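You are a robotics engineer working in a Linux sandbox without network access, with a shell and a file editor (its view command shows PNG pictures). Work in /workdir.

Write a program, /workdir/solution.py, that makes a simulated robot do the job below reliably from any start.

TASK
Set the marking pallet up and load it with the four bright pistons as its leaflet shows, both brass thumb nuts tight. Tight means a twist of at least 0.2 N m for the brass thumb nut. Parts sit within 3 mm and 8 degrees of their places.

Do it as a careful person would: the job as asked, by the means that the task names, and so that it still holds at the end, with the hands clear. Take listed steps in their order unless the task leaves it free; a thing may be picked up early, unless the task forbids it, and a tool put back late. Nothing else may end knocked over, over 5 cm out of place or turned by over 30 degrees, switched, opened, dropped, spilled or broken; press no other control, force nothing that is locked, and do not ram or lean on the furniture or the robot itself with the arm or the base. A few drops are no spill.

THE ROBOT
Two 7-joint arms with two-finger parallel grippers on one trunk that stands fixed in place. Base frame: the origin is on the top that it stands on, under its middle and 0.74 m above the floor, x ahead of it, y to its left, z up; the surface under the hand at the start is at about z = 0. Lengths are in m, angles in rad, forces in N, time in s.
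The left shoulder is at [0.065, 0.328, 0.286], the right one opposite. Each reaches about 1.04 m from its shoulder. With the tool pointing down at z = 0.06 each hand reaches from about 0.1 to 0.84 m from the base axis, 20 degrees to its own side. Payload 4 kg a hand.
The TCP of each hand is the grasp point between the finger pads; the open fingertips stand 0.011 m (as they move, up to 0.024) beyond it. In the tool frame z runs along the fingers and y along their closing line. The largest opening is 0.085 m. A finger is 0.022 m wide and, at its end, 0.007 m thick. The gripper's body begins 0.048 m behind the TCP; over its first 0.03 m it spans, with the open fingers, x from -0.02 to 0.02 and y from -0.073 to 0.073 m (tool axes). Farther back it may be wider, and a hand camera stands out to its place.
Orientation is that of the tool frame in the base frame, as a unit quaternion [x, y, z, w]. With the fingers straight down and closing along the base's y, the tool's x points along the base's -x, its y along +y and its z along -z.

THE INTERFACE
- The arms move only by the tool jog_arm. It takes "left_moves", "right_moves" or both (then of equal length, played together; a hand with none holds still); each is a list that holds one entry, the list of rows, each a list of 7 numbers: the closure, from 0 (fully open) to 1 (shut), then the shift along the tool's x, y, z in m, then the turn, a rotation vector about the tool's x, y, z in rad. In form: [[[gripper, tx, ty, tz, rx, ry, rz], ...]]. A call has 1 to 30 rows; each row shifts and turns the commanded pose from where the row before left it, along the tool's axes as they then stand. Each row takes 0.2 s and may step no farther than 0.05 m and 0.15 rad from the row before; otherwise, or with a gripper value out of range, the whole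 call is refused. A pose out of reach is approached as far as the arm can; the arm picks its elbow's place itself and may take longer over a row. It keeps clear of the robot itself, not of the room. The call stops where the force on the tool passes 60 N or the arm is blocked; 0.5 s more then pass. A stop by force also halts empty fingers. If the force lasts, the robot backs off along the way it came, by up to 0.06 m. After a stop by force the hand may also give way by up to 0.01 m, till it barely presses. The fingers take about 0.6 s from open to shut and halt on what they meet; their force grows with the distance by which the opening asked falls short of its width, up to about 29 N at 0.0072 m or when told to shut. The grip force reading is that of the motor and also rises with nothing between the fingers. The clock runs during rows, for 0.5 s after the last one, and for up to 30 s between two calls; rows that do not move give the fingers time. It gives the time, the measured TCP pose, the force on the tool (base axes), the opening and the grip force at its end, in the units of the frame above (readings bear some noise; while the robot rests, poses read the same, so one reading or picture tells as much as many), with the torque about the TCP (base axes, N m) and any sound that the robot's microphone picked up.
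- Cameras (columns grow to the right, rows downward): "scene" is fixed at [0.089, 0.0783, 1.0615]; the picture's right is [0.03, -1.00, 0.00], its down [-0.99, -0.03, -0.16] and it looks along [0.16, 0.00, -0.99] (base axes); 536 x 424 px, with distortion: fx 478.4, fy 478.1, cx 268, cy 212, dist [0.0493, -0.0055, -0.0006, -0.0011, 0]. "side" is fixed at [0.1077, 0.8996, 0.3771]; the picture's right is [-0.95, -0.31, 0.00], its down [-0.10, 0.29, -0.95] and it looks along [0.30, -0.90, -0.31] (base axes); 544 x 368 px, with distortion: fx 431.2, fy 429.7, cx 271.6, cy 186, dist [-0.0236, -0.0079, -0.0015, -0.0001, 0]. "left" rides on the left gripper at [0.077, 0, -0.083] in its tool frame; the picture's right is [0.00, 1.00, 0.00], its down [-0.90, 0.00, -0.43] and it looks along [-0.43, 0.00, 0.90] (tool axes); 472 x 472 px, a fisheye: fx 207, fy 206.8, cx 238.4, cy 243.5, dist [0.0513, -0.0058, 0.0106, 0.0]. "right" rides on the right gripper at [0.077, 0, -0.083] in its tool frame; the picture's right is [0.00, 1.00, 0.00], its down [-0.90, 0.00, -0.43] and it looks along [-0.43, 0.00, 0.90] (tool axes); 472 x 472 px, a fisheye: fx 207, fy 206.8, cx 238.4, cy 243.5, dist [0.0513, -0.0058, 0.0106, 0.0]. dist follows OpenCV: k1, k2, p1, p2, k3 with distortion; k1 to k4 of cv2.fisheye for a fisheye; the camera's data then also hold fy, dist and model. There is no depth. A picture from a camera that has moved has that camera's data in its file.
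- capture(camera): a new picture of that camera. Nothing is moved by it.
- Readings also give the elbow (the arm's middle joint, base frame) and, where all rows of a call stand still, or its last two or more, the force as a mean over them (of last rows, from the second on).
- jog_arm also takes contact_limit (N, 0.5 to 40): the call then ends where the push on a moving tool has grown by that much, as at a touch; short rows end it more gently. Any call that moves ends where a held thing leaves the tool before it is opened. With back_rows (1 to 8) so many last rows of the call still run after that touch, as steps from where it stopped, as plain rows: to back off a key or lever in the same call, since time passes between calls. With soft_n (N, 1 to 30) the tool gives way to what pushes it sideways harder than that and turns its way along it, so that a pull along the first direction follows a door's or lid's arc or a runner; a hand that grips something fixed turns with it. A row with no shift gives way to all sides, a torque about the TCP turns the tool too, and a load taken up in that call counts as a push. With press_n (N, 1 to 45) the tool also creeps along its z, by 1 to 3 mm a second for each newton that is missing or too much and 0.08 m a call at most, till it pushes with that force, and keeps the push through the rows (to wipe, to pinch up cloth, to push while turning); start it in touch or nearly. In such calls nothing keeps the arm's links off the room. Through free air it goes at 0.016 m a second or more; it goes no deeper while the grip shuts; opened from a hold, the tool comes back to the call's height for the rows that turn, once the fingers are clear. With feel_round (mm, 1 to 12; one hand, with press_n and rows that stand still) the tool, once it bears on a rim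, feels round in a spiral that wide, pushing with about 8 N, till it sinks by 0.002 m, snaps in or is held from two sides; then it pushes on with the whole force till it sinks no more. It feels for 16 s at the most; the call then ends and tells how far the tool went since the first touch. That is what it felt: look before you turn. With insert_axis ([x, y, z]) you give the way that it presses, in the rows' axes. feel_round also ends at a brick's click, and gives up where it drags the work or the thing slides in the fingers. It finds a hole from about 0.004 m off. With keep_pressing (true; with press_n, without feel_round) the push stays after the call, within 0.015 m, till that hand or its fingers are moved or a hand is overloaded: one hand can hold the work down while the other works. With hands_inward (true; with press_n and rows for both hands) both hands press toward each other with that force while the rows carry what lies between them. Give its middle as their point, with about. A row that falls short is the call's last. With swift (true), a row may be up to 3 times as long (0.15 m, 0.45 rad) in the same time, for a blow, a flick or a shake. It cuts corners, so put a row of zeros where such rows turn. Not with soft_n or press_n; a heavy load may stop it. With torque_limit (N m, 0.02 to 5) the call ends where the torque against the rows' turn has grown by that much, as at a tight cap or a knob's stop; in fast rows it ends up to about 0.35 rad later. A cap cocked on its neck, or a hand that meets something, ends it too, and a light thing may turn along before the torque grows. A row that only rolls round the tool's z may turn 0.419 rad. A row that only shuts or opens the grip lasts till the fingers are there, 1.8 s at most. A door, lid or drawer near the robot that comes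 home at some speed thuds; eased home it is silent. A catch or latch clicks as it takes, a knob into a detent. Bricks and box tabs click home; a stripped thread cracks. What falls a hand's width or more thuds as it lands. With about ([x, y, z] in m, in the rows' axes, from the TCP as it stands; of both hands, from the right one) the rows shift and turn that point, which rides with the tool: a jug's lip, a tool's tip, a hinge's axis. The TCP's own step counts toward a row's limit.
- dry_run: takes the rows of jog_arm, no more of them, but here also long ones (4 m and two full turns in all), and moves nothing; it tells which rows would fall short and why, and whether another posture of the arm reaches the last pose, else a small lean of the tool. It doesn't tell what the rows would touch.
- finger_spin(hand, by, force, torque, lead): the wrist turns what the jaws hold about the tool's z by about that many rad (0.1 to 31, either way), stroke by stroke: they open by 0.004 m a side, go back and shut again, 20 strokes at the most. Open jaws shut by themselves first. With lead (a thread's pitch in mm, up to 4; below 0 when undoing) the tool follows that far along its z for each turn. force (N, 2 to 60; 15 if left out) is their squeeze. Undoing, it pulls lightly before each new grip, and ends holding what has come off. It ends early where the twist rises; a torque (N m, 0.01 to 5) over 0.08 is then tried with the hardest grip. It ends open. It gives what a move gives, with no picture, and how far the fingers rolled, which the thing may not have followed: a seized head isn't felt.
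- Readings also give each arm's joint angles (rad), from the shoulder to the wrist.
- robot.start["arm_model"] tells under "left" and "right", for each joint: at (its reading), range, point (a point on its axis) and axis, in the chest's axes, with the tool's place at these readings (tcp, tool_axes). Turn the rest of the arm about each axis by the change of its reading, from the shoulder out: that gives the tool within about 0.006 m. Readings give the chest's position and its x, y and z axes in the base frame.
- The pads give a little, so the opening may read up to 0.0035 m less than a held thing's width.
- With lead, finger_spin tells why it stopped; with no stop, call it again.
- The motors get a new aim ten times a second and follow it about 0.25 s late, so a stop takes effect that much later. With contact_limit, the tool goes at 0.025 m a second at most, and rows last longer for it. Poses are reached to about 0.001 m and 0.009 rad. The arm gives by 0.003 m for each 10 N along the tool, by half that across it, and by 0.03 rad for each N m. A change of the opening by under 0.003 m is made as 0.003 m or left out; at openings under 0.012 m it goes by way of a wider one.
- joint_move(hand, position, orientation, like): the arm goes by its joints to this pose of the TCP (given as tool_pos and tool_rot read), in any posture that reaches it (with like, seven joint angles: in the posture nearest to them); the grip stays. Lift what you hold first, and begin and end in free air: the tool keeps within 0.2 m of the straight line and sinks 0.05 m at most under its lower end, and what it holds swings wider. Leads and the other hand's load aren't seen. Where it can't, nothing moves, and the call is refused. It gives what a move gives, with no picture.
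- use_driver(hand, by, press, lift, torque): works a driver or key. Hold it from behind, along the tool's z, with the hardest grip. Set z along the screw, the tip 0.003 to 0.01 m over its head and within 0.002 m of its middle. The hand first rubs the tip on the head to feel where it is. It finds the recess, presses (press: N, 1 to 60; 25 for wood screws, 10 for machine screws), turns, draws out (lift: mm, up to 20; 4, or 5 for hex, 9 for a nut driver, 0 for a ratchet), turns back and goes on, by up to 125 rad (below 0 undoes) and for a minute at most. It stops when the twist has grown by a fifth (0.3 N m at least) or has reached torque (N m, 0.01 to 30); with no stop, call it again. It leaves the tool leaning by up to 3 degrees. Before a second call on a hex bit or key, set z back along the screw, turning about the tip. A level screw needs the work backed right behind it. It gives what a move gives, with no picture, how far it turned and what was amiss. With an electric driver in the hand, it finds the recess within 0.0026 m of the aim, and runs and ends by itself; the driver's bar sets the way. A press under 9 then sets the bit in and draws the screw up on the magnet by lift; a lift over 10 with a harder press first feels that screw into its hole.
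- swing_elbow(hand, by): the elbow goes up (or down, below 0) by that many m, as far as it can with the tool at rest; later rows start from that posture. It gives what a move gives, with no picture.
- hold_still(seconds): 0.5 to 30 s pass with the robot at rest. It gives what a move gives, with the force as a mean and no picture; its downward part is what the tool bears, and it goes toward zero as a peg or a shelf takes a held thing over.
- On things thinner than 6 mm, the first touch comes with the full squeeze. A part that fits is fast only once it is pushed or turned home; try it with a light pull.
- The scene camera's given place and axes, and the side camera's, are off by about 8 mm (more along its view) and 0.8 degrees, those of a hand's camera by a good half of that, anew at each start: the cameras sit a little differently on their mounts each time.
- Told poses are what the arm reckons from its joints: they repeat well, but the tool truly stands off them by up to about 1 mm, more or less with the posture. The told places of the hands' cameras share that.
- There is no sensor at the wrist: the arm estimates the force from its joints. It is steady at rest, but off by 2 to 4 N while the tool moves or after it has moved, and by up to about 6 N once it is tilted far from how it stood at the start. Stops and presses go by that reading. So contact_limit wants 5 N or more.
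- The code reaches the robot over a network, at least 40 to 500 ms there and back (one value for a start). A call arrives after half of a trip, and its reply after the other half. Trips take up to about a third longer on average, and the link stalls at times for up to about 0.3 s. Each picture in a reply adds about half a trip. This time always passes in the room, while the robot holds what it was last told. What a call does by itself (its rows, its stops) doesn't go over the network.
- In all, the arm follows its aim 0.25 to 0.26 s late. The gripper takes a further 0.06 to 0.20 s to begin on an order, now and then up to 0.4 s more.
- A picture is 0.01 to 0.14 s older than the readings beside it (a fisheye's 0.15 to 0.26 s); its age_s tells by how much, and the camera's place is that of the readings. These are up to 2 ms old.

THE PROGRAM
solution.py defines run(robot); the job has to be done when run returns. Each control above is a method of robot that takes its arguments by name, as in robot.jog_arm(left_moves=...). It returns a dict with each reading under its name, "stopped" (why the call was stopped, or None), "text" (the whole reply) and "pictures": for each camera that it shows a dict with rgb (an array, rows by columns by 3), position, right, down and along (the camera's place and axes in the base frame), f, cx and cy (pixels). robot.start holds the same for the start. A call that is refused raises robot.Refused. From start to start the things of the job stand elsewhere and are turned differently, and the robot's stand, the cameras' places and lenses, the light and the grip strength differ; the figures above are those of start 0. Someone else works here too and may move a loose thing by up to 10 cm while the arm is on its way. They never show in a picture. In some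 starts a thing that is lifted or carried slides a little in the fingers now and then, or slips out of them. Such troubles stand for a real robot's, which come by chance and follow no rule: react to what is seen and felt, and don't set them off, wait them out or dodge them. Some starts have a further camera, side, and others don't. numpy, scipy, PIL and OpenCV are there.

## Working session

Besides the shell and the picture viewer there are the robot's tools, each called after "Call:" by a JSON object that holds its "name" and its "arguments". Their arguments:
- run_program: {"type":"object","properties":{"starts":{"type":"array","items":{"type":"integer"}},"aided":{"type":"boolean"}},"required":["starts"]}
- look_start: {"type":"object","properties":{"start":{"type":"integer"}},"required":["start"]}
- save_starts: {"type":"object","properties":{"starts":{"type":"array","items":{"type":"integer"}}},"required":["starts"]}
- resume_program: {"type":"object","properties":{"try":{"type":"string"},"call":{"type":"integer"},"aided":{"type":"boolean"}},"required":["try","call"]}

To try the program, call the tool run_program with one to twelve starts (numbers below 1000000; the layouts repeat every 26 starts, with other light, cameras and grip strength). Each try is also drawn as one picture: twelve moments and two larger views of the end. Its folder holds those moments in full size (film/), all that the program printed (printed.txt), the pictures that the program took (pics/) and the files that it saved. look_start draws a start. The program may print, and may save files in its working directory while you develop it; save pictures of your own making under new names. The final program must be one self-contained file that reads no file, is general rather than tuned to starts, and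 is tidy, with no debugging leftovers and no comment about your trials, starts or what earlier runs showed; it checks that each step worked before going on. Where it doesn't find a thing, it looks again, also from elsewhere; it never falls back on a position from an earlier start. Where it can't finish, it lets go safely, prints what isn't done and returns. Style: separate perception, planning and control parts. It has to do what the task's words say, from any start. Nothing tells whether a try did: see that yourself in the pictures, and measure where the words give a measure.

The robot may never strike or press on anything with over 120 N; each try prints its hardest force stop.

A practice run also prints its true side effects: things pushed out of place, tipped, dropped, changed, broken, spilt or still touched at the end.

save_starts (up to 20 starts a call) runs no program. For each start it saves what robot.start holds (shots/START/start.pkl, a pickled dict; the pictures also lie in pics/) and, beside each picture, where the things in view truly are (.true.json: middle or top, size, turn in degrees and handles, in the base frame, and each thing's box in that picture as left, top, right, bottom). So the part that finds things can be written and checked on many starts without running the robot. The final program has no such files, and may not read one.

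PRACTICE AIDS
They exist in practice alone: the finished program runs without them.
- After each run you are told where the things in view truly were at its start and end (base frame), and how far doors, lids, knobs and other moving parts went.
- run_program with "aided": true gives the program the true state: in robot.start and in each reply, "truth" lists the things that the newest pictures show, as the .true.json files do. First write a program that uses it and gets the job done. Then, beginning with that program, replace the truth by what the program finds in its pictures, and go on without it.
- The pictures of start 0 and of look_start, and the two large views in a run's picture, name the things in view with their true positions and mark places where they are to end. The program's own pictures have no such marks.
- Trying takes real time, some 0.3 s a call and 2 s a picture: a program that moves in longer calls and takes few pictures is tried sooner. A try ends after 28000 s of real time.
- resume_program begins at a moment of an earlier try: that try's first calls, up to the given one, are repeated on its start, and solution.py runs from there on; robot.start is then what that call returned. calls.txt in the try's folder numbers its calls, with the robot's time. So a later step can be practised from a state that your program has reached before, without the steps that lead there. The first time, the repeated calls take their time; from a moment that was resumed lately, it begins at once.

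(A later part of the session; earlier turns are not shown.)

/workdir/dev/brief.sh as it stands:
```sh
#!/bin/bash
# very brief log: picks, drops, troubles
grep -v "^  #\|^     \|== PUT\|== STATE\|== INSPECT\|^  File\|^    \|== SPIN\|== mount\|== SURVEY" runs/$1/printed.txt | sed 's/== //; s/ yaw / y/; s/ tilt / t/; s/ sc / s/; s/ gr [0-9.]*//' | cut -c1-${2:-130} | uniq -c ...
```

Call:
{"name": "run_program", "arguments": {"starts": [52,53,55,59,60]}}

```text
start 52: the program ran to its end; ended at 1368 s after 510 calls; force stops 0; side effects: none; picture: runs/029_start52/film.png
truly, at the start (base frame, m): marking pallet middle [0.34, 0.066, 0.045], turned -91.0 degrees; blue spigot middle [0.179, 0.37, 0.017], turned 161.0 degrees; index pin middle [0.147, 0.205, 0.016], turned 2.0 degrees; wide bright piston middle [0.149, -0.011, 0.023], turned 172.0 degrees; red spigot middle [0.485, 0.141, 0.018], turned -174.0 degrees; index pin middle [0.284, 0.438, 0.016], turned -167.0 degrees; narrow bright piston middle [0.166, -0.241, 0.02], turned 120.0 degrees; red spigot middle [0.31, 0.351, 0.031], turned -1.0 degrees; index pin middle [0.412, 0.431, 0.016], turned 96.0 degrees; narrow bright piston middle [0.334, -0.127, 0.02], turned 110.0 degrees; blue spigot middle [0.144, 0.119, 0.017], turned -123.0 degrees; index pin middle [0.418, -0.143, 0.016], turned -172.0 degrees; wide bright piston middle [0.209, -0.114, 0.023], turned 11.0 degrees; spacer sleeve middle [0.423, 0.373, 0.046], turned -91.0 degrees; spacer sleeve middle [0.422, 0.325, 0.046], turned -91.0 degrees; mask plate middle [0.493, -0.264, 0.013], turned -175.0 degrees
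truly, at the end (base frame, m): marking pallet middle [0.34, 0.066, 0.045], turned -91.0 degrees; blue spigot middle [0.391, 0.025, 0.025], turned 89.0 degrees; index pin middle [0.259, 0.107, 0.024], turned -30.0 degrees; wide bright piston middle [0.3, 0.106, 0.047], turned -92.0 degrees; red spigot middle [0.395, 0.105, 0.029], turned 89.0 degrees; index pin middle [0.257, 0.028, 0.024], turned 101.0 degrees; narrow bright piston middle [0.381, 0.105, 0.051], turned 88.0 degrees; red spigot middle [0.285, 0.027, 0.029], turned -92.0 degrees; index pin middle [0.422, 0.104, 0.024], turned -160.0 degrees; narrow bright piston middle [0.3, 0.027, 0.051], turned 87.0 degrees; blue spigot middle [0.288, 0.107, 0.025], turned -92.0 degrees; index pin middle [0.421, 0.024, 0.024], turned -158.0 degrees; wide bright piston middle [0.379, 0.025, 0.047], turned 91.0 degrees; spacer sleeve middle [0.342, 0.154, 0.044], turned 147.0 degrees; spacer sleeve middle [0.338, -0.022, 0.044], turned 133.0 degrees; mask plate middle [0.34, 0.066, 0.083], turned -91.0 degrees
488 r jog_a  [338.3 -21.9 154.2] e[ 0.   0.3 -0.1] F[-0.3  0.2  1.2] op 43.9 t 1142 
  #489 r jog_a {'contact_limit': 9} [338.2 -21.9 110.6] e[-0.1  0.3 -0.7] F[1.  2.4 3. ] op 43.9 t 1145 
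  #490 r finge {'by': 15.0, 'force': 15, 'torque': 0.32000000000000006, 'lead': 1.25} [338.7 -22.3 109.1] e F[-3.4  1.9  1. ] op 42.0 t 1206 fingers rolled: 13.963 | strokes: 5
  #491 r jog_a  [338.7 -22.3 109.1] e[0. 0. 0.] F[-3.5  1.9  0.9] op 45.2 t 1207 
  #492 r jog_a {'contact_limit': 9} [338.8 -22.1 108. ] e[ 0.5  0.1 -0.3] F[-0.7  1.2  2.6] op 45.2 t 1208 
  #493 r finge {'by': 15.0, 'force': 15, 'torque': 0.32000000000000006, 'lead': 1.25} [338.3 -22.3 105.3] e F[1.6 1.8 1.3] op 42.0 t 1279 fingers rolled: 14.992 | strokes: 6
  #494 r jog_a  [338.3 -22.3 105.3] e[0. 0. 0.] F[1.6 1.7 1.4] op 45.2 t 1280 
  #495 r jog_a {'contact_limit': 9} [338.3 -22.3 105.3] e[ 0.  -0.1  0. ] F[1.5 1.9 1.2] op 45.2 t 1281 
  #496 r finge {'by': 15.0, 'force': 15, 'torque': 0.32000000000000006, 'lead': 1.25} [338.3 -22.6 103.2] e F[-0.1 -0.2  0.1] op 42.4 t 1334 fingers rolled: 9.687 | strokes: 5 | stopped: the twist at the wrist rose to the torque asked for
  #497 r jog_a  [338.3 -22.6 103.2] e[0. 0. 0.] F[-0.4 -0.5  1. ] op 26.0 t 1336 
  #498 r jog_a  [338.3 -22.3 103.2] e[0.  0.3 0. ] F[-0.2 -0.1  1.2] op 26.8 t 1336 
  #499 r jog_a  [338.3 -22.3 103.2] e[0.  0.3 0. ] F[ 0.5 -0.4  1.4] op 36.0 t 1338 
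== TWIST 0.370
  #500 r jog_a  [338.3 -22.3 103.1] e[ 0.   0.3 -0.1] F[ 0.7 -0.6  1.5] op 43.9 t 1338 
  #501 r jog_a  [338.2 -22.4 153.1] e[-0.1  0.2 -0.1] F[0.3 0.2 0.4] op 43.9 t 1340 
  #502 capture
     seated thumb nut (338.5 -22.8 73.9) yaw -91.4 tilt 0.1 sc 0.72 gr 0.91 S vs release d [0.6 0.3 0.4] r [-0.1  0.   0. ] vs goal d [0.6 0.3 0.4] r [-0.1  0.   0. ]
== INSPECT
  #503 r joint  [417.  -32.  153.9] e F[-1.2  2.1  3.4] op 43.9 t 1355 
  #504 r jog_a  [417.4 -31.7 153.9] e[ 0.   0.1 -0.4] F[-0.5  1.1  2. ] op 85.2 t 1356 
  #505 capture
  #506 r joint  [417.6 163.6 153.8] e F[ 1.4 -1.4  1.2] op 85.2 t 1358 
  #507 r jog_a  [417.5 163.3 154.2] e[ 0.1 -0.1 -0.1] F[ 1.  -0.9  0.6] op 85.2 t 1359 
  #508 capture
     pallet sup 0.97 n 187 d [ 0.1 -0.5 -0.2] r [0.  0.  0.3]
     pallet sup 0.92 n 102 d [ 0.3  0.3 -0.4] r [-0.   0.1  0.1]
  #509 r joint  [ 586.3 -310.4  350.5] e F[ 0.1  1.6 -0.1] op 85.2 t 1364 
  #510 r joint  [ 307.1 -623.4  497.6] e F[ 2.1  1.2 -0.1] op 85.2 t 1368 
The pallet is set up and loaded; both nuts are tight.
real 1032 s cpu 102 s calls 510

start 53: the program ran to its end; ended at 1483 s after 519 calls; force stops 0; side effects: none; picture: runs/029_start53/film.png
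truly, at the start (base frame, m): marking pallet middle [0.357, 0.253, 0.045], turned -88.0 degrees; blue spigot middle [0.172, 0.593, 0.017], turned -70.0 degrees; index pin middle [0.147, 0.311, 0.016], turned -54.0 degrees; wide bright piston middle [0.101, 0.038, 0.023], turned -102.0 degrees; red spigot middle [0.269, 0.437, 0.031], turned -1.0 degrees; index pin middle [0.57, 0.57, 0.016], turned 67.0 degrees; narrow bright piston middle [0.172, -0.052, 0.02], turned 172.0 degrees; red spigot middle [0.14, 0.491, 0.018], turned -33.0 degrees; index pin middle [0.489, 0.349, 0.016], turned -98.0 degrees; narrow bright piston middle [0.145, 0.164, 0.02], turned -139.0 degrees; blue spigot middle [0.339, 0.438, 0.027], turned -1.0 degrees; index pin middle [0.189, 0.393, 0.016], turned 109.0 degrees; wide bright piston middle [0.23, 0.047, 0.023], turned -46.0 degrees; spacer sleeve middle [0.454, 0.556, 0.046], turned -91.0 degrees; spacer sleeve middle [0.453, 0.508, 0.046], turned -91.0 degrees; mask plate middle [0.457, 0.022, 0.013], turned -90.0 degrees
truly, at the end (base frame, m): marking pallet middle [0.356, 0.253, 0.045], turned -88.0 degrees; blue spigot middle [0.303, 0.291, 0.025], turned -89.0 degrees; index pin middle [0.274, 0.291, 0.024], turned -40.0 degrees; wide bright piston middle [0.316, 0.291, 0.047], turned -89.0 degrees; red spigot middle [0.41, 0.294, 0.029], turned 92.0 degrees; index pin middle [0.276, 0.211, 0.024], turned -170.0 degrees; narrow bright piston middle [0.318, 0.211, 0.051], turned 93.0 degrees; red spigot middle [0.303, 0.211, 0.029], turned -89.0 degrees; index pin middle [0.437, 0.295, 0.024], turned -125.0 degrees; narrow bright piston middle [0.396, 0.293, 0.051], turned -87.0 degrees; blue spigot middle [0.41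, 0.215, 0.025], turned 92.0 degrees; index pin middle [0.44, 0.216, 0.024], turned 142.0 degrees; wide bright piston middle [0.398, 0.214, 0.047], turned -87.0 degrees; spacer sleeve middle [0.353, 0.341, 0.044], turned -118.0 degrees; spacer sleeve middle [0.359, 0.164, 0.044], turned -133.0 degrees; mask plate middle [0.356, 0.252, 0.085], turned -88.0 degrees
 | strokes: 6
  #495 l jog_a  [353.4 340.8 108.9] e[0. 0. 0.] F[ 0.2 -1.9  0.1] op 44.8 t 1384 
  #496 l jog_a {'contact_limit': 9} [353.5 341.  107.7] e[ 0.1  0.4 -0.6] F[ 1.6 -0.5  1.1] op 44.8 t 1385 
  #497 l finge {'by': 15.0, 'force': 15, 'torque': 0.32000000000000006, 'lead': 1.25} [353.5 340.6 106.1] e F[ 1.9 -0.2 -0.5] op 42.0 t 1430 fingers rolled: 7.767 | strokes: 5 | stopped: the twist at the wrist rose to the torque asked for
  #498 l jog_a  [353.4 340.3 105.7] e[-0.1 -0.3 -0.4] F[ 1.8  0.  -0.3] op 42.0 t 1432 
  #499 l jog_a  [353.4 340.5 105.8] e[-0.1 -0.1 -0.3] F[2.1 1.  0.6] op 26.8 t 1434 
  #500 l jog_a  [353.2 340.1 105.9] e[-0.3 -0.5 -0.2] F[ 1.5 -0.7  0. ] op 26.0 t 1435 
  #501 l jog_a  [353.3 340.1 105.9] e[-0.2 -0.5 -0.2] F[ 2.7 -0.7  0.7] op 35.2 t 1436 
== TWIST 0.140
  #502 l jog_a  [353.2 340.1 105.9] e[-0.3 -0.5 -0.2] F[ 2.5 -0.6  1. ] op 26.0 t 1437 
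  #503 l jog_a  [353.4 340.3 105.9] e[-0.1 -0.3 -0.2] F[ 0.6 -1.5 -0.2] op 26.0 t 1438 
  #504 l jog_a  [353.4 340.3 105.8] e[-0.1 -0.3 -0.3] F[ 0.8 -0.5 -0.1] op 35.2 t 1440 
== TWIST 0.180
  #505 l jog_a  [353.4 340.3 105.8] e[-0.1 -0.3 -0.3] F[ 0.9 -0.5 -0.2] op 26.0 t 1441 
  #506 l jog_a  [353.4 340.3 105.8] e[-0.1 -0.3 -0.3] F[ 3.4 -2.2 -0.3] op 26.0 t 1442 
  #507 l jog_a  [353.4 340.3 105.8] e[-0.1 -0.3 -0.3] F[ 2.3 -2.4 -0.5] op 35.2 t 1443 
== TWIST 0.390
  #508 l jog_a  [353.4 340.3 105.7] e[-0.1 -0.3 -0.4] F[ 2.4 -2.3 -0.5] op 44.0 t 1444 
  #509 l jog_a  [354.  341.  156.9] e[0.5 0.4 0.8] F[ 1.  -1.7  0.9] op 44.0 t 1447 
  #510 capture
     seated thumb nut (354.7 340.9 74.5) yaw -88.1 tilt 0.1 sc 0.82 gr 0.91 S vs release d [-0.2  1.2  1. ] r [ 0.1  0.  -0. ] vs goal d [-0.2  1.2  1. ] r [0.1 0.  0. ]
== INSPECT
  #511 l joint  [365.8 258.8 153.7] e F[2.1 0.4 0.3] op 44.0 t 1450 
  #512 l joint  [433.8 155.  154.8] e F[0.4 1.1 0.3] op 44.0 t 1453 
  #513 l jog_a  [433.6 155.2 154.4] e[0.2 0.2 0.1] F[0.4 1.1 0.3] op 85.3 t 1454 
  #514 capture
  #515 l joint  [433.2 350.7 153.8] e F[ 2.9 -1.9  0.2] op 84.8 t 1471 
  #516 l jog_a  [433.3 350.7 153.8] e[-0.1  0.4 -0.5] F[ 3.  -1.8  0.2] op 84.8 t 1472 
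  #517 capture
     pallet sup 0.96 n 48 d [-0.   0.4 -0. ] r [-0.  0.  0.]
     pallet sup 0.95 n 197 d [ 0.1 -0.   0.2] r [-0.   0.1 -0. ]
  #518 l joint  [445.4 499.7 310.1] e F[ 2.9 -2.3  0. ] op 85.3 t 1478 
  #519 l joint  [307.4 623.1 497.1] e F[ 3.5 -2.2 -0.5] op 84.8 t 1483 
The pallet is set up and loaded; both nuts are tight.
real 1006 s cpu 101 s calls 519

start 55: the program ran to its end; ended at 1380 s after 517 calls; force stops 0; side effects: none; picture: runs/029_start55/film.png
truly, at the start (base frame, m): marking pallet middle [0.278, 0.596, 0.045], turned 177.0 degrees; blue spigot middle [0.208, 0.905, 0.027], turned -3.0 degrees; index pin middle [0.56, 0.882, 0.016], turned -17.0 degrees; wide bright piston middle [0.117, 0.622, 0.023], turned 108.0 degrees; red spigot middle [0.098, 0.81, 0.018], turned 11.0 degrees; index pin middle [0.128, 0.702, 0.016], turned 110.0 degrees; narrow bright piston middle [0.112, 0.514, 0.02], turned 142.0 degrees; red spigot middle [0.277, 0.899, 0.031], turned -3.0 degrees; index pin middle [0.036, 0.847, 0.016], turned -157.0 degrees; narrow bright piston middle [0.125, 0.423, 0.02], turned 7.0 degrees; blue spigot middle [0.273, 0.804, 0.027], turned -3.0 degrees; index pin middle [0.136, 0.96, 0.016], turned -80.0 degrees; wide bright piston middle [0.162, 0.272, 0.023], turned -95.0 degrees; spacer sleeve middle [0.391, 0.918, 0.046], turned -93.0 degrees; spacer sleeve middle [0.389, 0.87, 0.046], turned -93.0 degrees; mask plate middle [0.326, 0.369, 0.013], turned -3.0 degrees
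truly, at the end (base frame, m): marking pallet middle [0.278, 0.596, 0.045], turned 177.0 degrees; blue spigot middle [0.236, 0.546, 0.025], turned -3.0 degrees; index pin middle [0.234, 0.516, 0.024], turned 146.0 degrees; wide bright piston middle [0.237, 0.558, 0.047], turned 178.0 degrees; red spigot middle [0.315, 0.54, 0.029], turned -3.0 degrees; index pin middle [0.314, 0.512, 0.024], turned 93.0 degrees; narrow bright piston middle [0.241, 0.638, 0.051], turned 176.0 degrees; red spigot middle [0.241, 0.652, 0.029], turned 177.0 degrees; index pin middle [0.243, 0.68, 0.024], turned 170.0 degrees; narrow bright piston middle [0.316, 0.553, 0.051], turned -2.0 degrees; blue spigot middle [0.321, 0.646, 0.025], turned 177.0 degrees; index pin middle [0.323, 0.676, 0.024], turned -98.0 degrees; wide bright piston middle [0.32, 0.633, 0.047], turned 177.0 degrees; spacer sleeve middle [0.191, 0.6, 0.044], turned 39.0 degrees; spacer sleeve middle [0.366, 0.591, 0.044], turned 39.0 degrees; mask plate middle [0.278, 0.597, 0.083], turned 177.0 degrees
 jog_a  [190.1 600.  154.5] e[0.1 0.1 0.2] F[0.5 0.1 0.5] op 43.9 t 1161 
  #496 l jog_a {'contact_limit': 9} [190.  599.9 111.1] e[-0.   0.  -0.2] F[0.5 0.8 0.6] op 43.9 t 1163 
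  #497 l finge {'by': 15.0, 'force': 15, 'torque': 0.32000000000000006, 'lead': 1.25} [189.4 600.9 107.7] e F[ 0.8  0.2 -0.1] op 42.1 t 1227 fingers rolled: 14.992 | strokes: 6
  #498 l jog_a  [189.4 600.9 107.7] e[0. 0. 0.] F[ 0.9  0.3 -0.1] op 44.7 t 1229 
  #499 l jog_a {'contact_limit': 9} [190.2 599.8 108.9] e[ 0.2 -0.1  0.6] F[ 0.5  0.9 -0.3] op 44.7 t 1230 
  #500 l finge {'by': 15.0, 'force': 15, 'torque': 0.32000000000000006, 'lead': 1.25} [189.4 601.4 106.1] e F[ 0.4 -0.3 -1.5] op 42.1 t 1293 fingers rolled: 14.835 | strokes: 6
  #501 l jog_a  [189.4 601.4 106. ] e[ 0.   0.  -0.1] F[ 0.4 -0.4 -1.6] op 44.7 t 1294 
  #502 l jog_a {'contact_limit': 9} [190.4 599.5 104.7] e[ 0.4 -0.4 -0.6] F[ 0.3  0.3 -0.8] op 44.7 t 1295 
  #503 l finge {'by': 15.0, 'force': 15, 'torque': 0.32000000000000006, 'lead': 1.25} [189.6 600.3 104.3] e F[ 0.5  0.2 -0.6] op 42.1 t 1355 fingers rolled: 8.133 | strokes: 6 | stopped: the twist at the wrist rose to the torque asked for
  #504 l jog_a  [189.6 600.3 104.3] e[0. 0. 0.] F[ 1.4  0.2 -0.9] op 26.0 t 1356 
  #505 l jog_a  [189.6 600.4 104.3] e[0.  0.1 0. ] F[ 2.1  0.7 -0.9] op 26.0 t 1357 
  #506 l jog_a  [189.5 600.4 104.3] e[-0.1  0.1  0. ] F[ 1.8  0.7 -1.4] op 35.1 t 1358 
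== TWIST 0.470
  #507 l jog_a  [189.6 600.4 104.2] e[ 0.   0.1 -0.1] F[ 1.9  0.8 -1.6] op 44.5 t 1359 
  #508 l jog_a  [189.6 600.7 154.3] e[0.  0.4 0. ] F[ 1.5 -0.3 -1.5] op 44.5 t 1361 
  #509 capture
     seated thumb nut (189.4 600.1 73.7) yaw 177.2 tilt 0.0 sc 0.82 gr 0.89 S vs release d [ 0.7 -0.2  0.2] r [-0.  0. -0.] vs goal d [ 0.7 -0.2  0.2] r [-0.  0.  0.]
== INSPECT
  #510 l joint  [266.7 630.7 136.9] e F[-0.5 -0.9 -0.8] op 44.5 t 1364 
  #511 l joint  [375.6 672.7 154.6] e F[-0.5  0.  -1.4] op 44.5 t 1366 
  #512 l jog_a  [375.5 672.9 154.4] e[-0.   0.3  0.1] F[-0.6  0.1 -1.3] op 85.3 t 1367 
  #513 capture
  #514 l joint  [179.8 672.5 154.9] e F[ 2.7 -0.3 -0.9] op 85.3 t 1369 
  #515 l jog_a  [180.3 672.7 154.7] e[-0.   0.1  0.4] F[ 2.6 -0.2 -1. ] op 85.3 t 1370 
  #516 capture
     pallet sup 0.96 n 152 d [ 0.5 -0.4 -0.1] r [-0.   0.  -0.1]
     pallet sup 0.97 n 98 d [ 0.4 -1.  -0.1] r [-0. -0. -0.]
  #517 l joint  [308.  623.2 497.1] e F[ 1.3  0.2 -1.5] op 85.3 t 1380 
The pallet is set up and loaded; both nuts are tight.
real 1040 s cpu 105 s calls 517

start 59: the program ran to its end; ended at 1544 s after 582 calls; force stops 0; side effects: none; picture: runs/029_start59/film.png
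truly, at the start (base frame, m): marking pallet middle [0.287, 0.07, 0.045], turned -89.0 degrees; blue spigot middle [0.05, 0.209, 0.017], turned -84.0 degrees; index pin middle [0.548, 0.337, 0.016], turned -101.0 degrees; wide bright piston middle [0.098, 0.025, 0.023], turned 175.0 degrees; red spigot middle [0.034, 0.113, 0.018], turned -118.0 degrees; index pin middle [0.457, 0.15, 0.016], turned -116.0 degrees; narrow bright piston middle [0.255, -0.166, 0.02], turned 2.0 degrees; red spigot middle [0.259, 0.411, 0.023], turned 77.0 degrees; index pin middle [0.444, 0.107, 0.016], turned -9.0 degrees; narrow bright piston middle [0.162, -0.209, 0.02], turned -26.0 degrees; blue spigot middle [0.275, 0.251, 0.027], turned 0.0 degrees; index pin middle [0.326, 0.43, 0.016], turned 99.0 degrees; wide bright piston middle [0.194, -0.091, 0.023], turned -90.0 degrees; spacer sleeve middle [0.388, 0.37, 0.046], turned -90.0 degrees; spacer sleeve middle [0.388, 0.322, 0.046], turned -90.0 degrees; mask plate middle [0.407, -0.178, 0.013], turned -90.0 degrees
truly, at the end (base frame, m): marking pallet middle [0.287, 0.07, 0.045], turned -89.0 degrees; blue spigot middle [0.34, 0.031, 0.025], turned 91.0 degrees; index pin middle [0.204, 0.107, 0.024], turned 96.0 degrees; wide bright piston middle [0.247, 0.109, 0.047], turned 92.0 degrees; red spigot middle [0.341, 0.111, 0.029], turned 92.0 degrees; index pin middle [0.369, 0.111, 0.024], turned -130.0 degrees; narrow bright piston middle [0.327, 0.111, 0.051], turned -87.0 degrees; red spigot middle [0.234, 0.028, 0.029], turned -88.0 degrees; index pin middle [0.37, 0.031, 0.024], turned -67.0 degrees; narrow bright piston middle [0.248, 0.028, 0.051], turned -88.0 degrees; blue spigot middle [0.234, 0.108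, 0.025], turned -89.0 degrees; index pin middle [0.206, 0.028, 0.024], turned -64.0 degrees; wide bright piston middle [0.327, 0.03, 0.047], turned -88.0 degrees; spacer sleeve middle [0.29, -0.018, 0.044], turned -147.0 degrees; spacer sleeve middle [0.284, 0.158, 0.044], turned -123.0 degrees; mask plate middle [0.287, 0.07, 0.083], turned -89.0 degrees
34.7 t 1317 
  #560 l jog_a  [289.1 -18.8 154.3] e[ 0.5 -0.2  0. ] F[ 0.   0.2 -0.3] op 44.9 t 1318 
  #561 l jog_a {'contact_limit': 9} [288.6 -18.8 110.9] e[-0.  -0.2 -0.4] F[ 0.7 -0.5  0.1] op 44.9 t 1321 
  #562 l finge {'by': 15.0, 'force': 15, 'torque': 0.32000000000000006, 'lead': 1.25} [289.1 -18.6 108.9] e F[0.8 1.2 1. ] op 39.1 t 1383 fingers rolled: 14.992 | strokes: 6
  #563 l jog_a  [289.1 -18.6 108.9] e[0. 0. 0.] F[0.9 1.2 1. ] op 43.9 t 1384 
  #564 l jog_a {'contact_limit': 9} [288.3 -18.7 108.9] e[-0.3 -0.1  0.6] F[0.3 0.5 1.8] op 43.9 t 1385 
  #565 l finge {'by': 15.0, 'force': 15, 'torque': 0.32000000000000006, 'lead': 1.25} [289.2 -18.5 106.6] e F[-0.4  0.4  1.3] op 39.1 t 1455 fingers rolled: 14.992 | strokes: 6
  #566 l jog_a  [289.2 -18.4 106.6] e[0.  0.1 0. ] F[-0.4  0.3  1.2] op 43.9 t 1456 
  #567 l jog_a {'contact_limit': 9} [288.3 -18.5 105.4] e[-0.3  0.1  0.1] F[1.5 0.9 0.3] op 43.9 t 1457 
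  #568 l finge {'by': 15.0, 'force': 15, 'torque': 0.32000000000000006, 'lead': 1.25} [288.9 -18.7 105.2] e F[1.4 0.6 1. ] op 39.1 t 1516 fingers rolled: 8.081 | strokes: 6 | stopped: the twist at the wrist rose to the torque asked for
  #569 l jog_a  [288.9 -18.7 105.2] e[0. 0. 0.] F[1.5 0.7 1.3] op 25.8 t 1518 
  #570 l jog_a  [288.8 -18.6 105.2] e[-0.1  0.1  0. ] F[-0.1 -0.9  0.9] op 25.8 t 1518 
  #571 l jog_a  [288.8 -18.7 105.1] e[-0.1  0.  -0.1] F[-0.2  0.  -0.4] op 35.4 t 1519 
== TWIST 0.530
  #572 l jog_a  [288.8 -18.6 105.1] e[-0.1  0.1 -0.1] F[-0.2 -0.1 -0.4] op 43.9 t 1520 
  #573 l jog_a  [288.8 -18.1 155.1] e[-0.1  0.6 -0.1] F[1.4 1.6 0.1] op 43.9 t 1522 
  #574 capture
     seated thumb nut (288.2 -19.3 73.7) yaw -88.6 tilt 0.1 sc 0.86 gr 0.90 S vs release d [ 0.8 -0.4  0.2] r [ 0.   0.1 -0. ] vs goal d [ 0.8 -0.4  0.2] r [0.  0.1 0. ]
== INSPECT
  #575 l joint  [363.  -28.1 153.7] e F[ 0.6  1.  -0.1] op 43.9 t 1529 
  #576 l jog_a  [363.5 -28.1 154.7] e[-0.   0.1  0.4] F[1.7 0.3 0.2] op 85.3 t 1530 
  #577 capture
  #578 l joint  [362.8 167.3 154.2] e F[0.6 0.5 0.8] op 85.3 t 1533 
  #579 l jog_a  [363.2 166.8 154.2] e[-0.3 -0.2 -0.1] F[0.5 0.5 1. ] op 85.3 t 1534 
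  #580 capture
     pallet sup 0.97 n 46 d [ 0.1  0.2 -0.1] r [ 0. -0. -0.]
     pallet sup 0.97 n 194 d [ 0.1  0.1 -0.7] r [ 0. -0. -0.]
  #581 l joint  [464.  407.1 316. ] e F[ 0.9  0.6 -0.4] op 85.3 t 1539 
  #582 l joint  [307.7 623.9 497.4] e F[1.1 0.5 0.7] op 85.3 t 1544 
The pallet is set up and loaded; both nuts are tight.
real 1245 s cpu 241 s calls 582

start 60: the program ran to its end; ended at 2574 s after 1025 calls; force stops 0; side effects: none; picture: runs/029_start60/film.png
truly, at the start (base frame, m): marking pallet middle [0.355, 0.366, 0.045], turned -95.0 degrees; blue spigot middle [0.235, 0.71, 0.02], turned 81.0 degrees; index pin middle [0.492, 0.405, 0.016], turned -105.0 degrees; wide bright piston middle [0.155, 0.348, 0.023], turned 148.0 degrees; red spigot middle [0.066, 0.565, 0.018], turned -112.0 degrees; index pin middle [0.157, 0.622, 0.016], turned 166.0 degrees; narrow bright piston middle [0.199, 0.143, 0.02], turned -37.0 degrees; red spigot middle [0.346, 0.72, 0.018], turned -76.0 degrees; index pin middle [0.627, 0.631, 0.016], turned -21.0 degrees; narrow bright piston middle [0.294, 0.169, 0.02], turned 85.0 degrees; blue spigot middle [0.325, 0.551, 0.027], turned 0.0 degrees; index pin middle [0.197, 0.408, 0.016], turned 75.0 degrees; wide bright piston middle [0.108, 0.23, 0.023], turned -168.0 degrees; spacer sleeve middle [0.438, 0.67, 0.046], turned -90.0 degrees; spacer sleeve middle [0.438, 0.622, 0.046], turned -90.0 degrees; mask plate middle [0.413, 0.058, 0.013], turned -92.0 degrees
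truly, at the end (base frame, m): marking pallet middle [0.355, 0.366, 0.045], turned -95.0 degrees; blue spigot middle [0.307, 0.411, 0.025], turned -95.0 degrees; index pin middle [0.277, 0.413, 0.024], turned -126.0 degrees; wide bright piston middle [0.392, 0.322, 0.047], turned 86.0 degrees; red spigot middle [0.412, 0.4, 0.029], turned 85.0 degrees; index pin middle [0.44, 0.398, 0.024], turned -49.0 degrees; narrow bright piston middle [0.312, 0.329, 0.051], turned 84.0 degrees; red spigot middle [0.298, 0.331, 0.029], turned -96.0 degrees; index pin middle [0.27, 0.334, 0.024], turned -146.0 degrees; narrow bright piston middle [0.278, 0.2, 0.022], turned 24.0 degrees; blue spigot middle [0.404, 0.321, 0.025], turned 85.0 degrees; index pin middle [0.433, 0.318, 0.024], turned 85.0 degrees; wide bright piston middle [0.319, 0.409, 0.047], turned -94.0 degrees; spacer sleeve middle [0.438, 0.67, 0.046], turned -90.0 degrees; spacer sleeve middle [0.438, 0.622, 0.046], turned -90.0 degrees; mask plate middle [0.413, 0.058, 0.013], turned -92.0 degrees
  0.3  0.6] F[-0.8 -2.3 -1.5] op 85.3 t 2500 stops so far: 1
  #1006 r joint  [-63.5 238.5 353. ] e F[ 0.5  0.3 -1.4] op 85.3 t 2502 stops so far: 1
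  #1007 r joint  [ 63.4 136.8 275.1] e F[-0.6 -0.2 -0.9] op 85.3 t 2506 stops so far: 1
  #1008 r joint  [126.9 -50.2 187.2] e F[-0.7 -0.7 -1.3] op 85.3 t 2510 stops so far: 1
  #1009 r jog_a  [126.8 -50.  187.2] e[-0.2  0.   0.2] F[-0.6 -0.6 -1.3] op 85.3 t 2511 stops so far: 1
  #1010 capture
     + narrow piston (260.6 -316.8 0.0) yaw -6.5 tilt 0.0 sc 0.50 gr 1.99 S bore 0.0
  #1011 r joint  [122.9  90.1 160.7] e F[ 0.3  0.7 -2.5] op 85.3 t 2516 stops so far: 1
  #1012 r jog_a  [122.8  89.8 161.1] e[ 0.  -0.2  0.4] F[ 0.   0.7 -1.9] op 85.3 t 2517 stops so far: 1
  #1013 capture
     + narrow piston (30.2 -333.6 21.7) yaw 171.7 tilt 90.0 sc 0.58 gr 2.16 S bore 0.0
  #1014 r joint  [525.4 -80.  187.4] e F[ 0.8 -1.9 -1.6] op 85.3 t 2527 stops so far: 1
  #1015 r jog_a  [525.4 -79.9 186.9] e[-0.2  0.  -0.1] F[ 0.7 -1.7 -1.6] op 85.3 t 2528 stops so far: 1
  #1016 capture
     + narrow piston (350.3 -267.2 21.7) yaw -89.7 tilt 90.0 sc 0.52 gr 2.03 S bore 0.0
     - narrow piston (555.2 -114.8 56.8) yaw -85.8 tilt 112.9 sc 0.50 gr 1.54 L bore 0.0
     update 7.1 s
  #1017 r joint  [ 92.6 -39.8 160.7] e F[-0.4 -0.7 -0.4] op 85.3 t 2543 stops so far: 1
  #1018 r jog_a  [ 92.7 -39.8 160.6] e[-0.1  0.2 -0.1] F[-0.4 -0.8 -0.4] op 85.3 t 2544 stops so far: 1
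  #1019 capture
     + narrow piston (-92.6 320.3 21.7) yaw 85.8 tilt 90.0 sc 0.57 gr 2.12 S bore 0.0
  #1020 r joint  [ 296.2 -168.   144.1] e F[ 0.2  0.3 -0.5] op 85.3 t 2554 stops so far: 1
  #1021 r joint  [ 340.7 -400.6  133.8] e F[-1.   0.  -0.7] op 85.3 t 2561 stops so far: 1
  #1022 r jog_a  [ 340.8 -400.5  133.9] e[-0.  -0.2 -0.1] F[-1.  -0.2 -0.8] op 85.3 t 2562 stops so far: 1
  #1023 capture
     - narrow piston (283.0 -231.5 0.0) yaw 0.1 tilt 0.0 sc 0.51 gr 1.96 S bore 0.0
     - narrow piston (260.6 -316.8 0.0) yaw -6.5 tilt 0.0 sc 0.50 gr 1.99 S bore 0.0
     - narrow piston (350.3 -267.2 21.7) yaw -89.7 tilt 90.0 sc 0.52 gr 2.03 S bore 0.0
     focus narrow piston (283.0 -231.5 0.0) yaw 0.1 tilt 0.0 sc 0.51 gr 1.96 S bore 0.0 d [0. 0. 0.] r [0. 0. 0.]
  #1024 r joint  [ 393.9 -537.4  298. ] e F[-0.6 -1.2 -0.4] op 85.3 t 2569 stops so far: 1
  #1025 r joint  [ 307.8 -623.5  497.2] e F[ 0.1  0.1 -0.4] op 85.3 t 2574 stops so far: 1
Not done: 1 x narrow piston, 1 x key, 2 x spacer sleeve, 1 x mask plate, 2 x thumb nut
real 1578 s cpu 595 s calls 1025
```

```bash
cd /workdir; dev/brief.sh 029_start60 | tail -32; for s in 52 53 55 59; do echo == $s; dev/brief.sh 029_start$s | grep -v "^PICK.*goal\|TWIST"; done
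```

```text
PICK blue spigot (324.8 561.1 20.4) y-0.3 t1.2 s0.94 L left cost 0.5 pitch 0 grip 0 goal 1.8s
PICK blue spigot (223.7 705.9 12.9) y82.8 t31.8 s0.91 L left cost 1.6 pitch 15 grip 0 goal 0.4s
PICK red spigot (81.0 558.4 10.7) y-112.3 t11.1 s1.02 L left cost 1.3 pitch 8 grip 0 goal 2.4s
PICK red spigot (361.6 723.1 11.3) y-75.1 t12.0 s0.91 L left cost 1.3 pitch 0 grip 0 goal 0.7s
PICK index pin (157.2 621.0 16.0) y0.7 t0.0 s1.13 S left cost 0.8 pitch 0 grip 0 goal 2.1s
PICK index pin (196.4 407.1 16.0) y-0.7 t0.0 s1.11 S left cost 1.9 pitch 22 grip 0 goal 4.7s
PICK index pin (491.6 403.0 16.0) y0.1 t0.0 s1.06 S left cost 1.2 pitch 8 grip 0 goal 2.7s
PICK index pin (627.2 628.6 16.0) y-0.1 t0.0 s0.88 S left cost 1.9 pitch 15 grip 0 goal 4.1s
PICK wide piston (154.0 346.4 -0.0) y-34.7 t0.0 s1.08 S bore 2.2 left cost 3.3 pitch 30 grip 0 goal 4.6s
PICK wide piston (107.8 228.8 -0.0) y10.3 t0.0 s1.12 S bore 3.6 left cost 2.6 pitch 30 grip 0 goal 3.7s
PICK narrow piston (198.2 142.5 -0.0) y-38.0 t0.0 s1.09 S bore 8.0 left cost 1.2 pitch 8 grip 0 goal 2.7s
PICK narrow piston (293.0 168.1 -0.0) y86.4 t0.0 s1.12 S bore 3.9 left cost 0.4 pitch 8 grip 0 goal 0.6s
the narrow piston slipped out of the fingers
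PICK narrow piston (284.9 181.6 21.7) y-157.0 t90.0 s0.99 S bore 0.0 left cost 13.1 pitch 72 grip 0 STAGE0 14.5s
the narrow piston is not where it was seen
PICK narrow piston (285.1 180.9 21.7) y-155.8 t90.0 s1.17 S bore 0.0 left cost 18.3 pitch 72 grip 0 STAGE0 32.1s
the narrow piston is not where it was seen
PICK narrow piston (285.1 180.8 21.7) y-155.7 t90.0 s1.08 S bore 0.0 left cost 23.3 pitch 72 grip 0 STAGE0 39.6s
the narrow piston is not where it was seen
PICK narrow piston (285.4 181.0 23.0) y-155.7 t92.3 s1.13 L bore 0.0 right cost 25.6 pitch 72 grip 0 STAGE0 40.0s
the narrow piston is not where it was seen
PICK narrow piston (286.3 179.8 21.7) y-155.4 t90.0 s0.74 S bore 0.0 right cost 25.4 pitch 60 grip 1 STAGE0 39.5s
the narrow piston is not where it was seen
PICK narrow piston (286.5 180.4 22.9) y-154.0 t96.5 s0.79 L bore 0.0 right cost 33.3 pitch 72 grip 0 STAGE0 31.0s
what was taken for a narrow piston does not look like one from near
found no narrow piston
Not done: 1 x narrow piston, 1 x key, 2 x spacer sleeve, 1 x mask plate, 2 x thumb nut
real 1578 s cpu 595 s calls 1025
== 52
The pallet is set up and loaded; both nuts are tight.
real 1032 s cpu 102 s calls 510
== 53
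The pallet is set up and loaded; both nuts are tight.
real 1006 s cpu 101 s calls 519
== 55
The pallet is set up and loaded; both nuts are tight.
real 1040 s cpu 105 s calls 517
== 59
the wide piston is not where it was seen
PICK wide piston (97.1 25.1 45.9) y22.3 t180.0 s0.70 S bore 0.0 left cost 11.1 pitch 135 grip 0 STAGE90 110.8s
PICK wide piston (440.7 129.3 25.7) y0.8 t90.0 s1.18 S bore 0.0 left cost 6.1 pitch 50 grip 0 STAGE0 6.8s
the wide piston is not where it was seen
PICK wide piston (440.8 129.3 26.5) y-0.8 t90.9 s1.26 L bore 0.0 left cost 6.2 pitch 50 grip 0 STAGE0 7.2s
The pallet is set up and loaded; both nuts are tight.
real 1245 s cpu 241 s calls 582
```

```bash
cd /workdir; awk '/== PICK spacer/{f=1} f' runs/029_start53/printed.txt | grep -n "seated\|PICK\|TWIST\|finge\|press_n\|TOUCH" | cut -c1-260
```

```text
1:== PICK spacer sleeve (453.6 555.9 20.0) yaw 0.7 tilt 0.0 sc 1.02 gr 0.59 S left cost 0.4 pitch 0 grip 0 goal 1.1s
29:     seated spacer sleeve (353.5 340.3 17.6) yaw -27.4 tilt 0.1 sc 0.84 gr 1.02 S vs release d [ 0.1 -0.6 -0.4] r [-0.1 -0.1  0. ] vs goal d [ 0.6 -0.2 -0.4] r [ 0.1 -0.1 -0. ]
33:== PICK spacer sleeve (453.3 507.7 20.0) yaw -2.6 tilt 0.0 sc 0.87 gr 0.54 S left cost 0.3 pitch 0 grip 0 goal 0.6s
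57:  #396 l jog_a {'contact_limit': 8} [359.6 164.6 129.8] e[ 0.3 -0.8 56.3] F[ 1.7 -1.7  1.1] op 17.2 t 947 stopped in row 9: TOUCH
58:  #397 l jog_a {'press_n': 10, 'feel_round': 3.0} [360.5 163.5  74.1] e[  1.2  -1.9 -55.7] F[2.1 0.2 1.2] op 17.2 t 952 went: [0.0006, -0.0013, -0.0557] | stopped in row 2: it sank and bears again, or is held from two sides; the commanded pose is now the me
63:     seated spacer sleeve (360.1 164.4 17.6) yaw -44.9 tilt 0.1 sc 0.89 gr 1.01 S vs release d [ 0.5 -0.2 -0.4] r [-0.1 -0.1  0. ] vs goal d [ 0.5  0.2 -0.4] r [-0.  -0.1  0. ]
76:== PICK mask plate (456.9 22.4 0.0) yaw 90.0 tilt 0.0 sc 1.03 gr 1.49 S left cost 0.4 pitch 0 grip 0 goal 0.8s
99:  #424 l jog_a {'contact_limit': 8} [355.8 252.7 103.8] e[-0.3 -0.3  4.5] F[ 3.2 -1.6 -2. ] op 12.0 t 1022 stopped in row 8: TOUCH
103:     seated mask plate (356.6 252.9 71.6) yaw 92.1 tilt 0.6 sc 0.85 gr 0.92 S vs release d [0.3 0.3 1.1] r [-0.3 -0.5  0.1] vs goal d [-0.3 -0.3  1.1] r [0.3 0.5 0.1]
116:== PICK thumb nut (500.9 499.8 20.0) yaw -2.1 tilt 0.0 sc 0.86 gr 0.89 S left cost 0.8 pitch 0 grip 0 goal 0.9s
139:  #450 l jog_a {'contact_limit': 8} [359.5 164.7 112. ] e[-0.1  0.2  2.3] F[ 2.1 -2.7  0.1] op 28.1 t 1088 stopped in row 5: TOUCH
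143:     seated thumb nut (359.7 164.8 80.2) yaw -78.1 tilt 0.0 sc 0.88 gr 0.91 S vs release d [-0.2 -0.3 -0.3] r [-0.  0. -0.] vs goal d [-0.1 -0.3  6.7] r [-0. -0.  0.]
152:  #458 l finge {'by': 15.0, 'force': 15, 'torque': 0.32000000000000006, 'lead': 1.25} [359.4 165.2 108.2] e F[ 1.8 -1.4 -0.2] op 42.0 t 1160 fingers rolled: 14.992 | strokes: 6
155:  #461 l finge {'by': 15.0, 'force': 15, 'torque': 0.32000000000000006, 'lead': 1.25} [359.7 164.8 105.1] e F[ 1.1 -0.5 -0.5] op 42.0 t 1224 fingers rolled: 14.992 | strokes: 6
158:  #464 l finge {'by': 15.0, 'force': 15, 'torque': 0.32000000000000006, 'lead': 1.25} [359.1 165.1 103.3] e F[ 2.3 -1.5  0.3] op 42.0 t 1276 fingers rolled: 7.208 | strokes: 5 | stopped: the twist at the wrist rose to the torque asked for
162:== TWIST 0.420
166:     seated thumb nut (359.4 164.1 73.7) yaw -87.9 tilt 0.1 sc 0.77 gr 0.90 S vs release d [ 0.5 -0.7  0.2] r [ 0.   0.1 -0. ] vs goal d [ 0.5 -0.7  0.2] r [0.  0.1 0. ]
168:== PICK thumb nut (501.6 555.3 20.0) yaw -2.0 tilt 0.0 sc 0.83 gr 0.58 S left cost 0.8 pitch 0 grip 0 goal 0.7s
191:  #486 l jog_a {'contact_limit': 8} [353.9 340.6 112.1] e[0.1 0.2 2.6] F[ 2.7 -2.1  0.9] op 28.1 t 1309 stopped in row 5: TOUCH
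195:     seated thumb nut (353.2 340.5 80.3) yaw -0.4 tilt 0.0 sc 0.78 gr 0.91 S vs release d [-0.3 -0.1 -0.2] r [0. 0. 0.] vs goal d [ 0.1 -0.3  6.8] r [-0.  0. -0.]
204:  #494 l finge {'by': 15.0, 'force': 15, 'torque': 0.32000000000000006, 'lead': 1.25} [353.4 340.8 108.9] e F[ 0.2 -2.  -0.1] op 42.0 t 1382 fingers rolled: 14.992 | strokes: 6
207:  #497 l finge {'by': 15.0, 'force': 15, 'torque': 0.32000000000000006, 'lead': 1.25} [353.5 340.6 106.1] e F[ 1.9 -0.2 -0.5] op 42.0 t 1430 fingers rolled: 7.767 | strokes: 5 | stopped: the twist at the wrist rose to the torque asked for
212:== TWIST 0.140
216:== TWIST 0.180
220:== TWIST 0.390
224:     seated thumb nut (354.7 340.9 74.5) yaw -88.1 tilt 0.1 sc 0.82 gr 0.91 S vs release d [-0.2  1.2  1. ] r [ 0.1  0.  -0. ] vs goal d [-0.2  1.2  1. ] r [0.1 0.  0. ]
```

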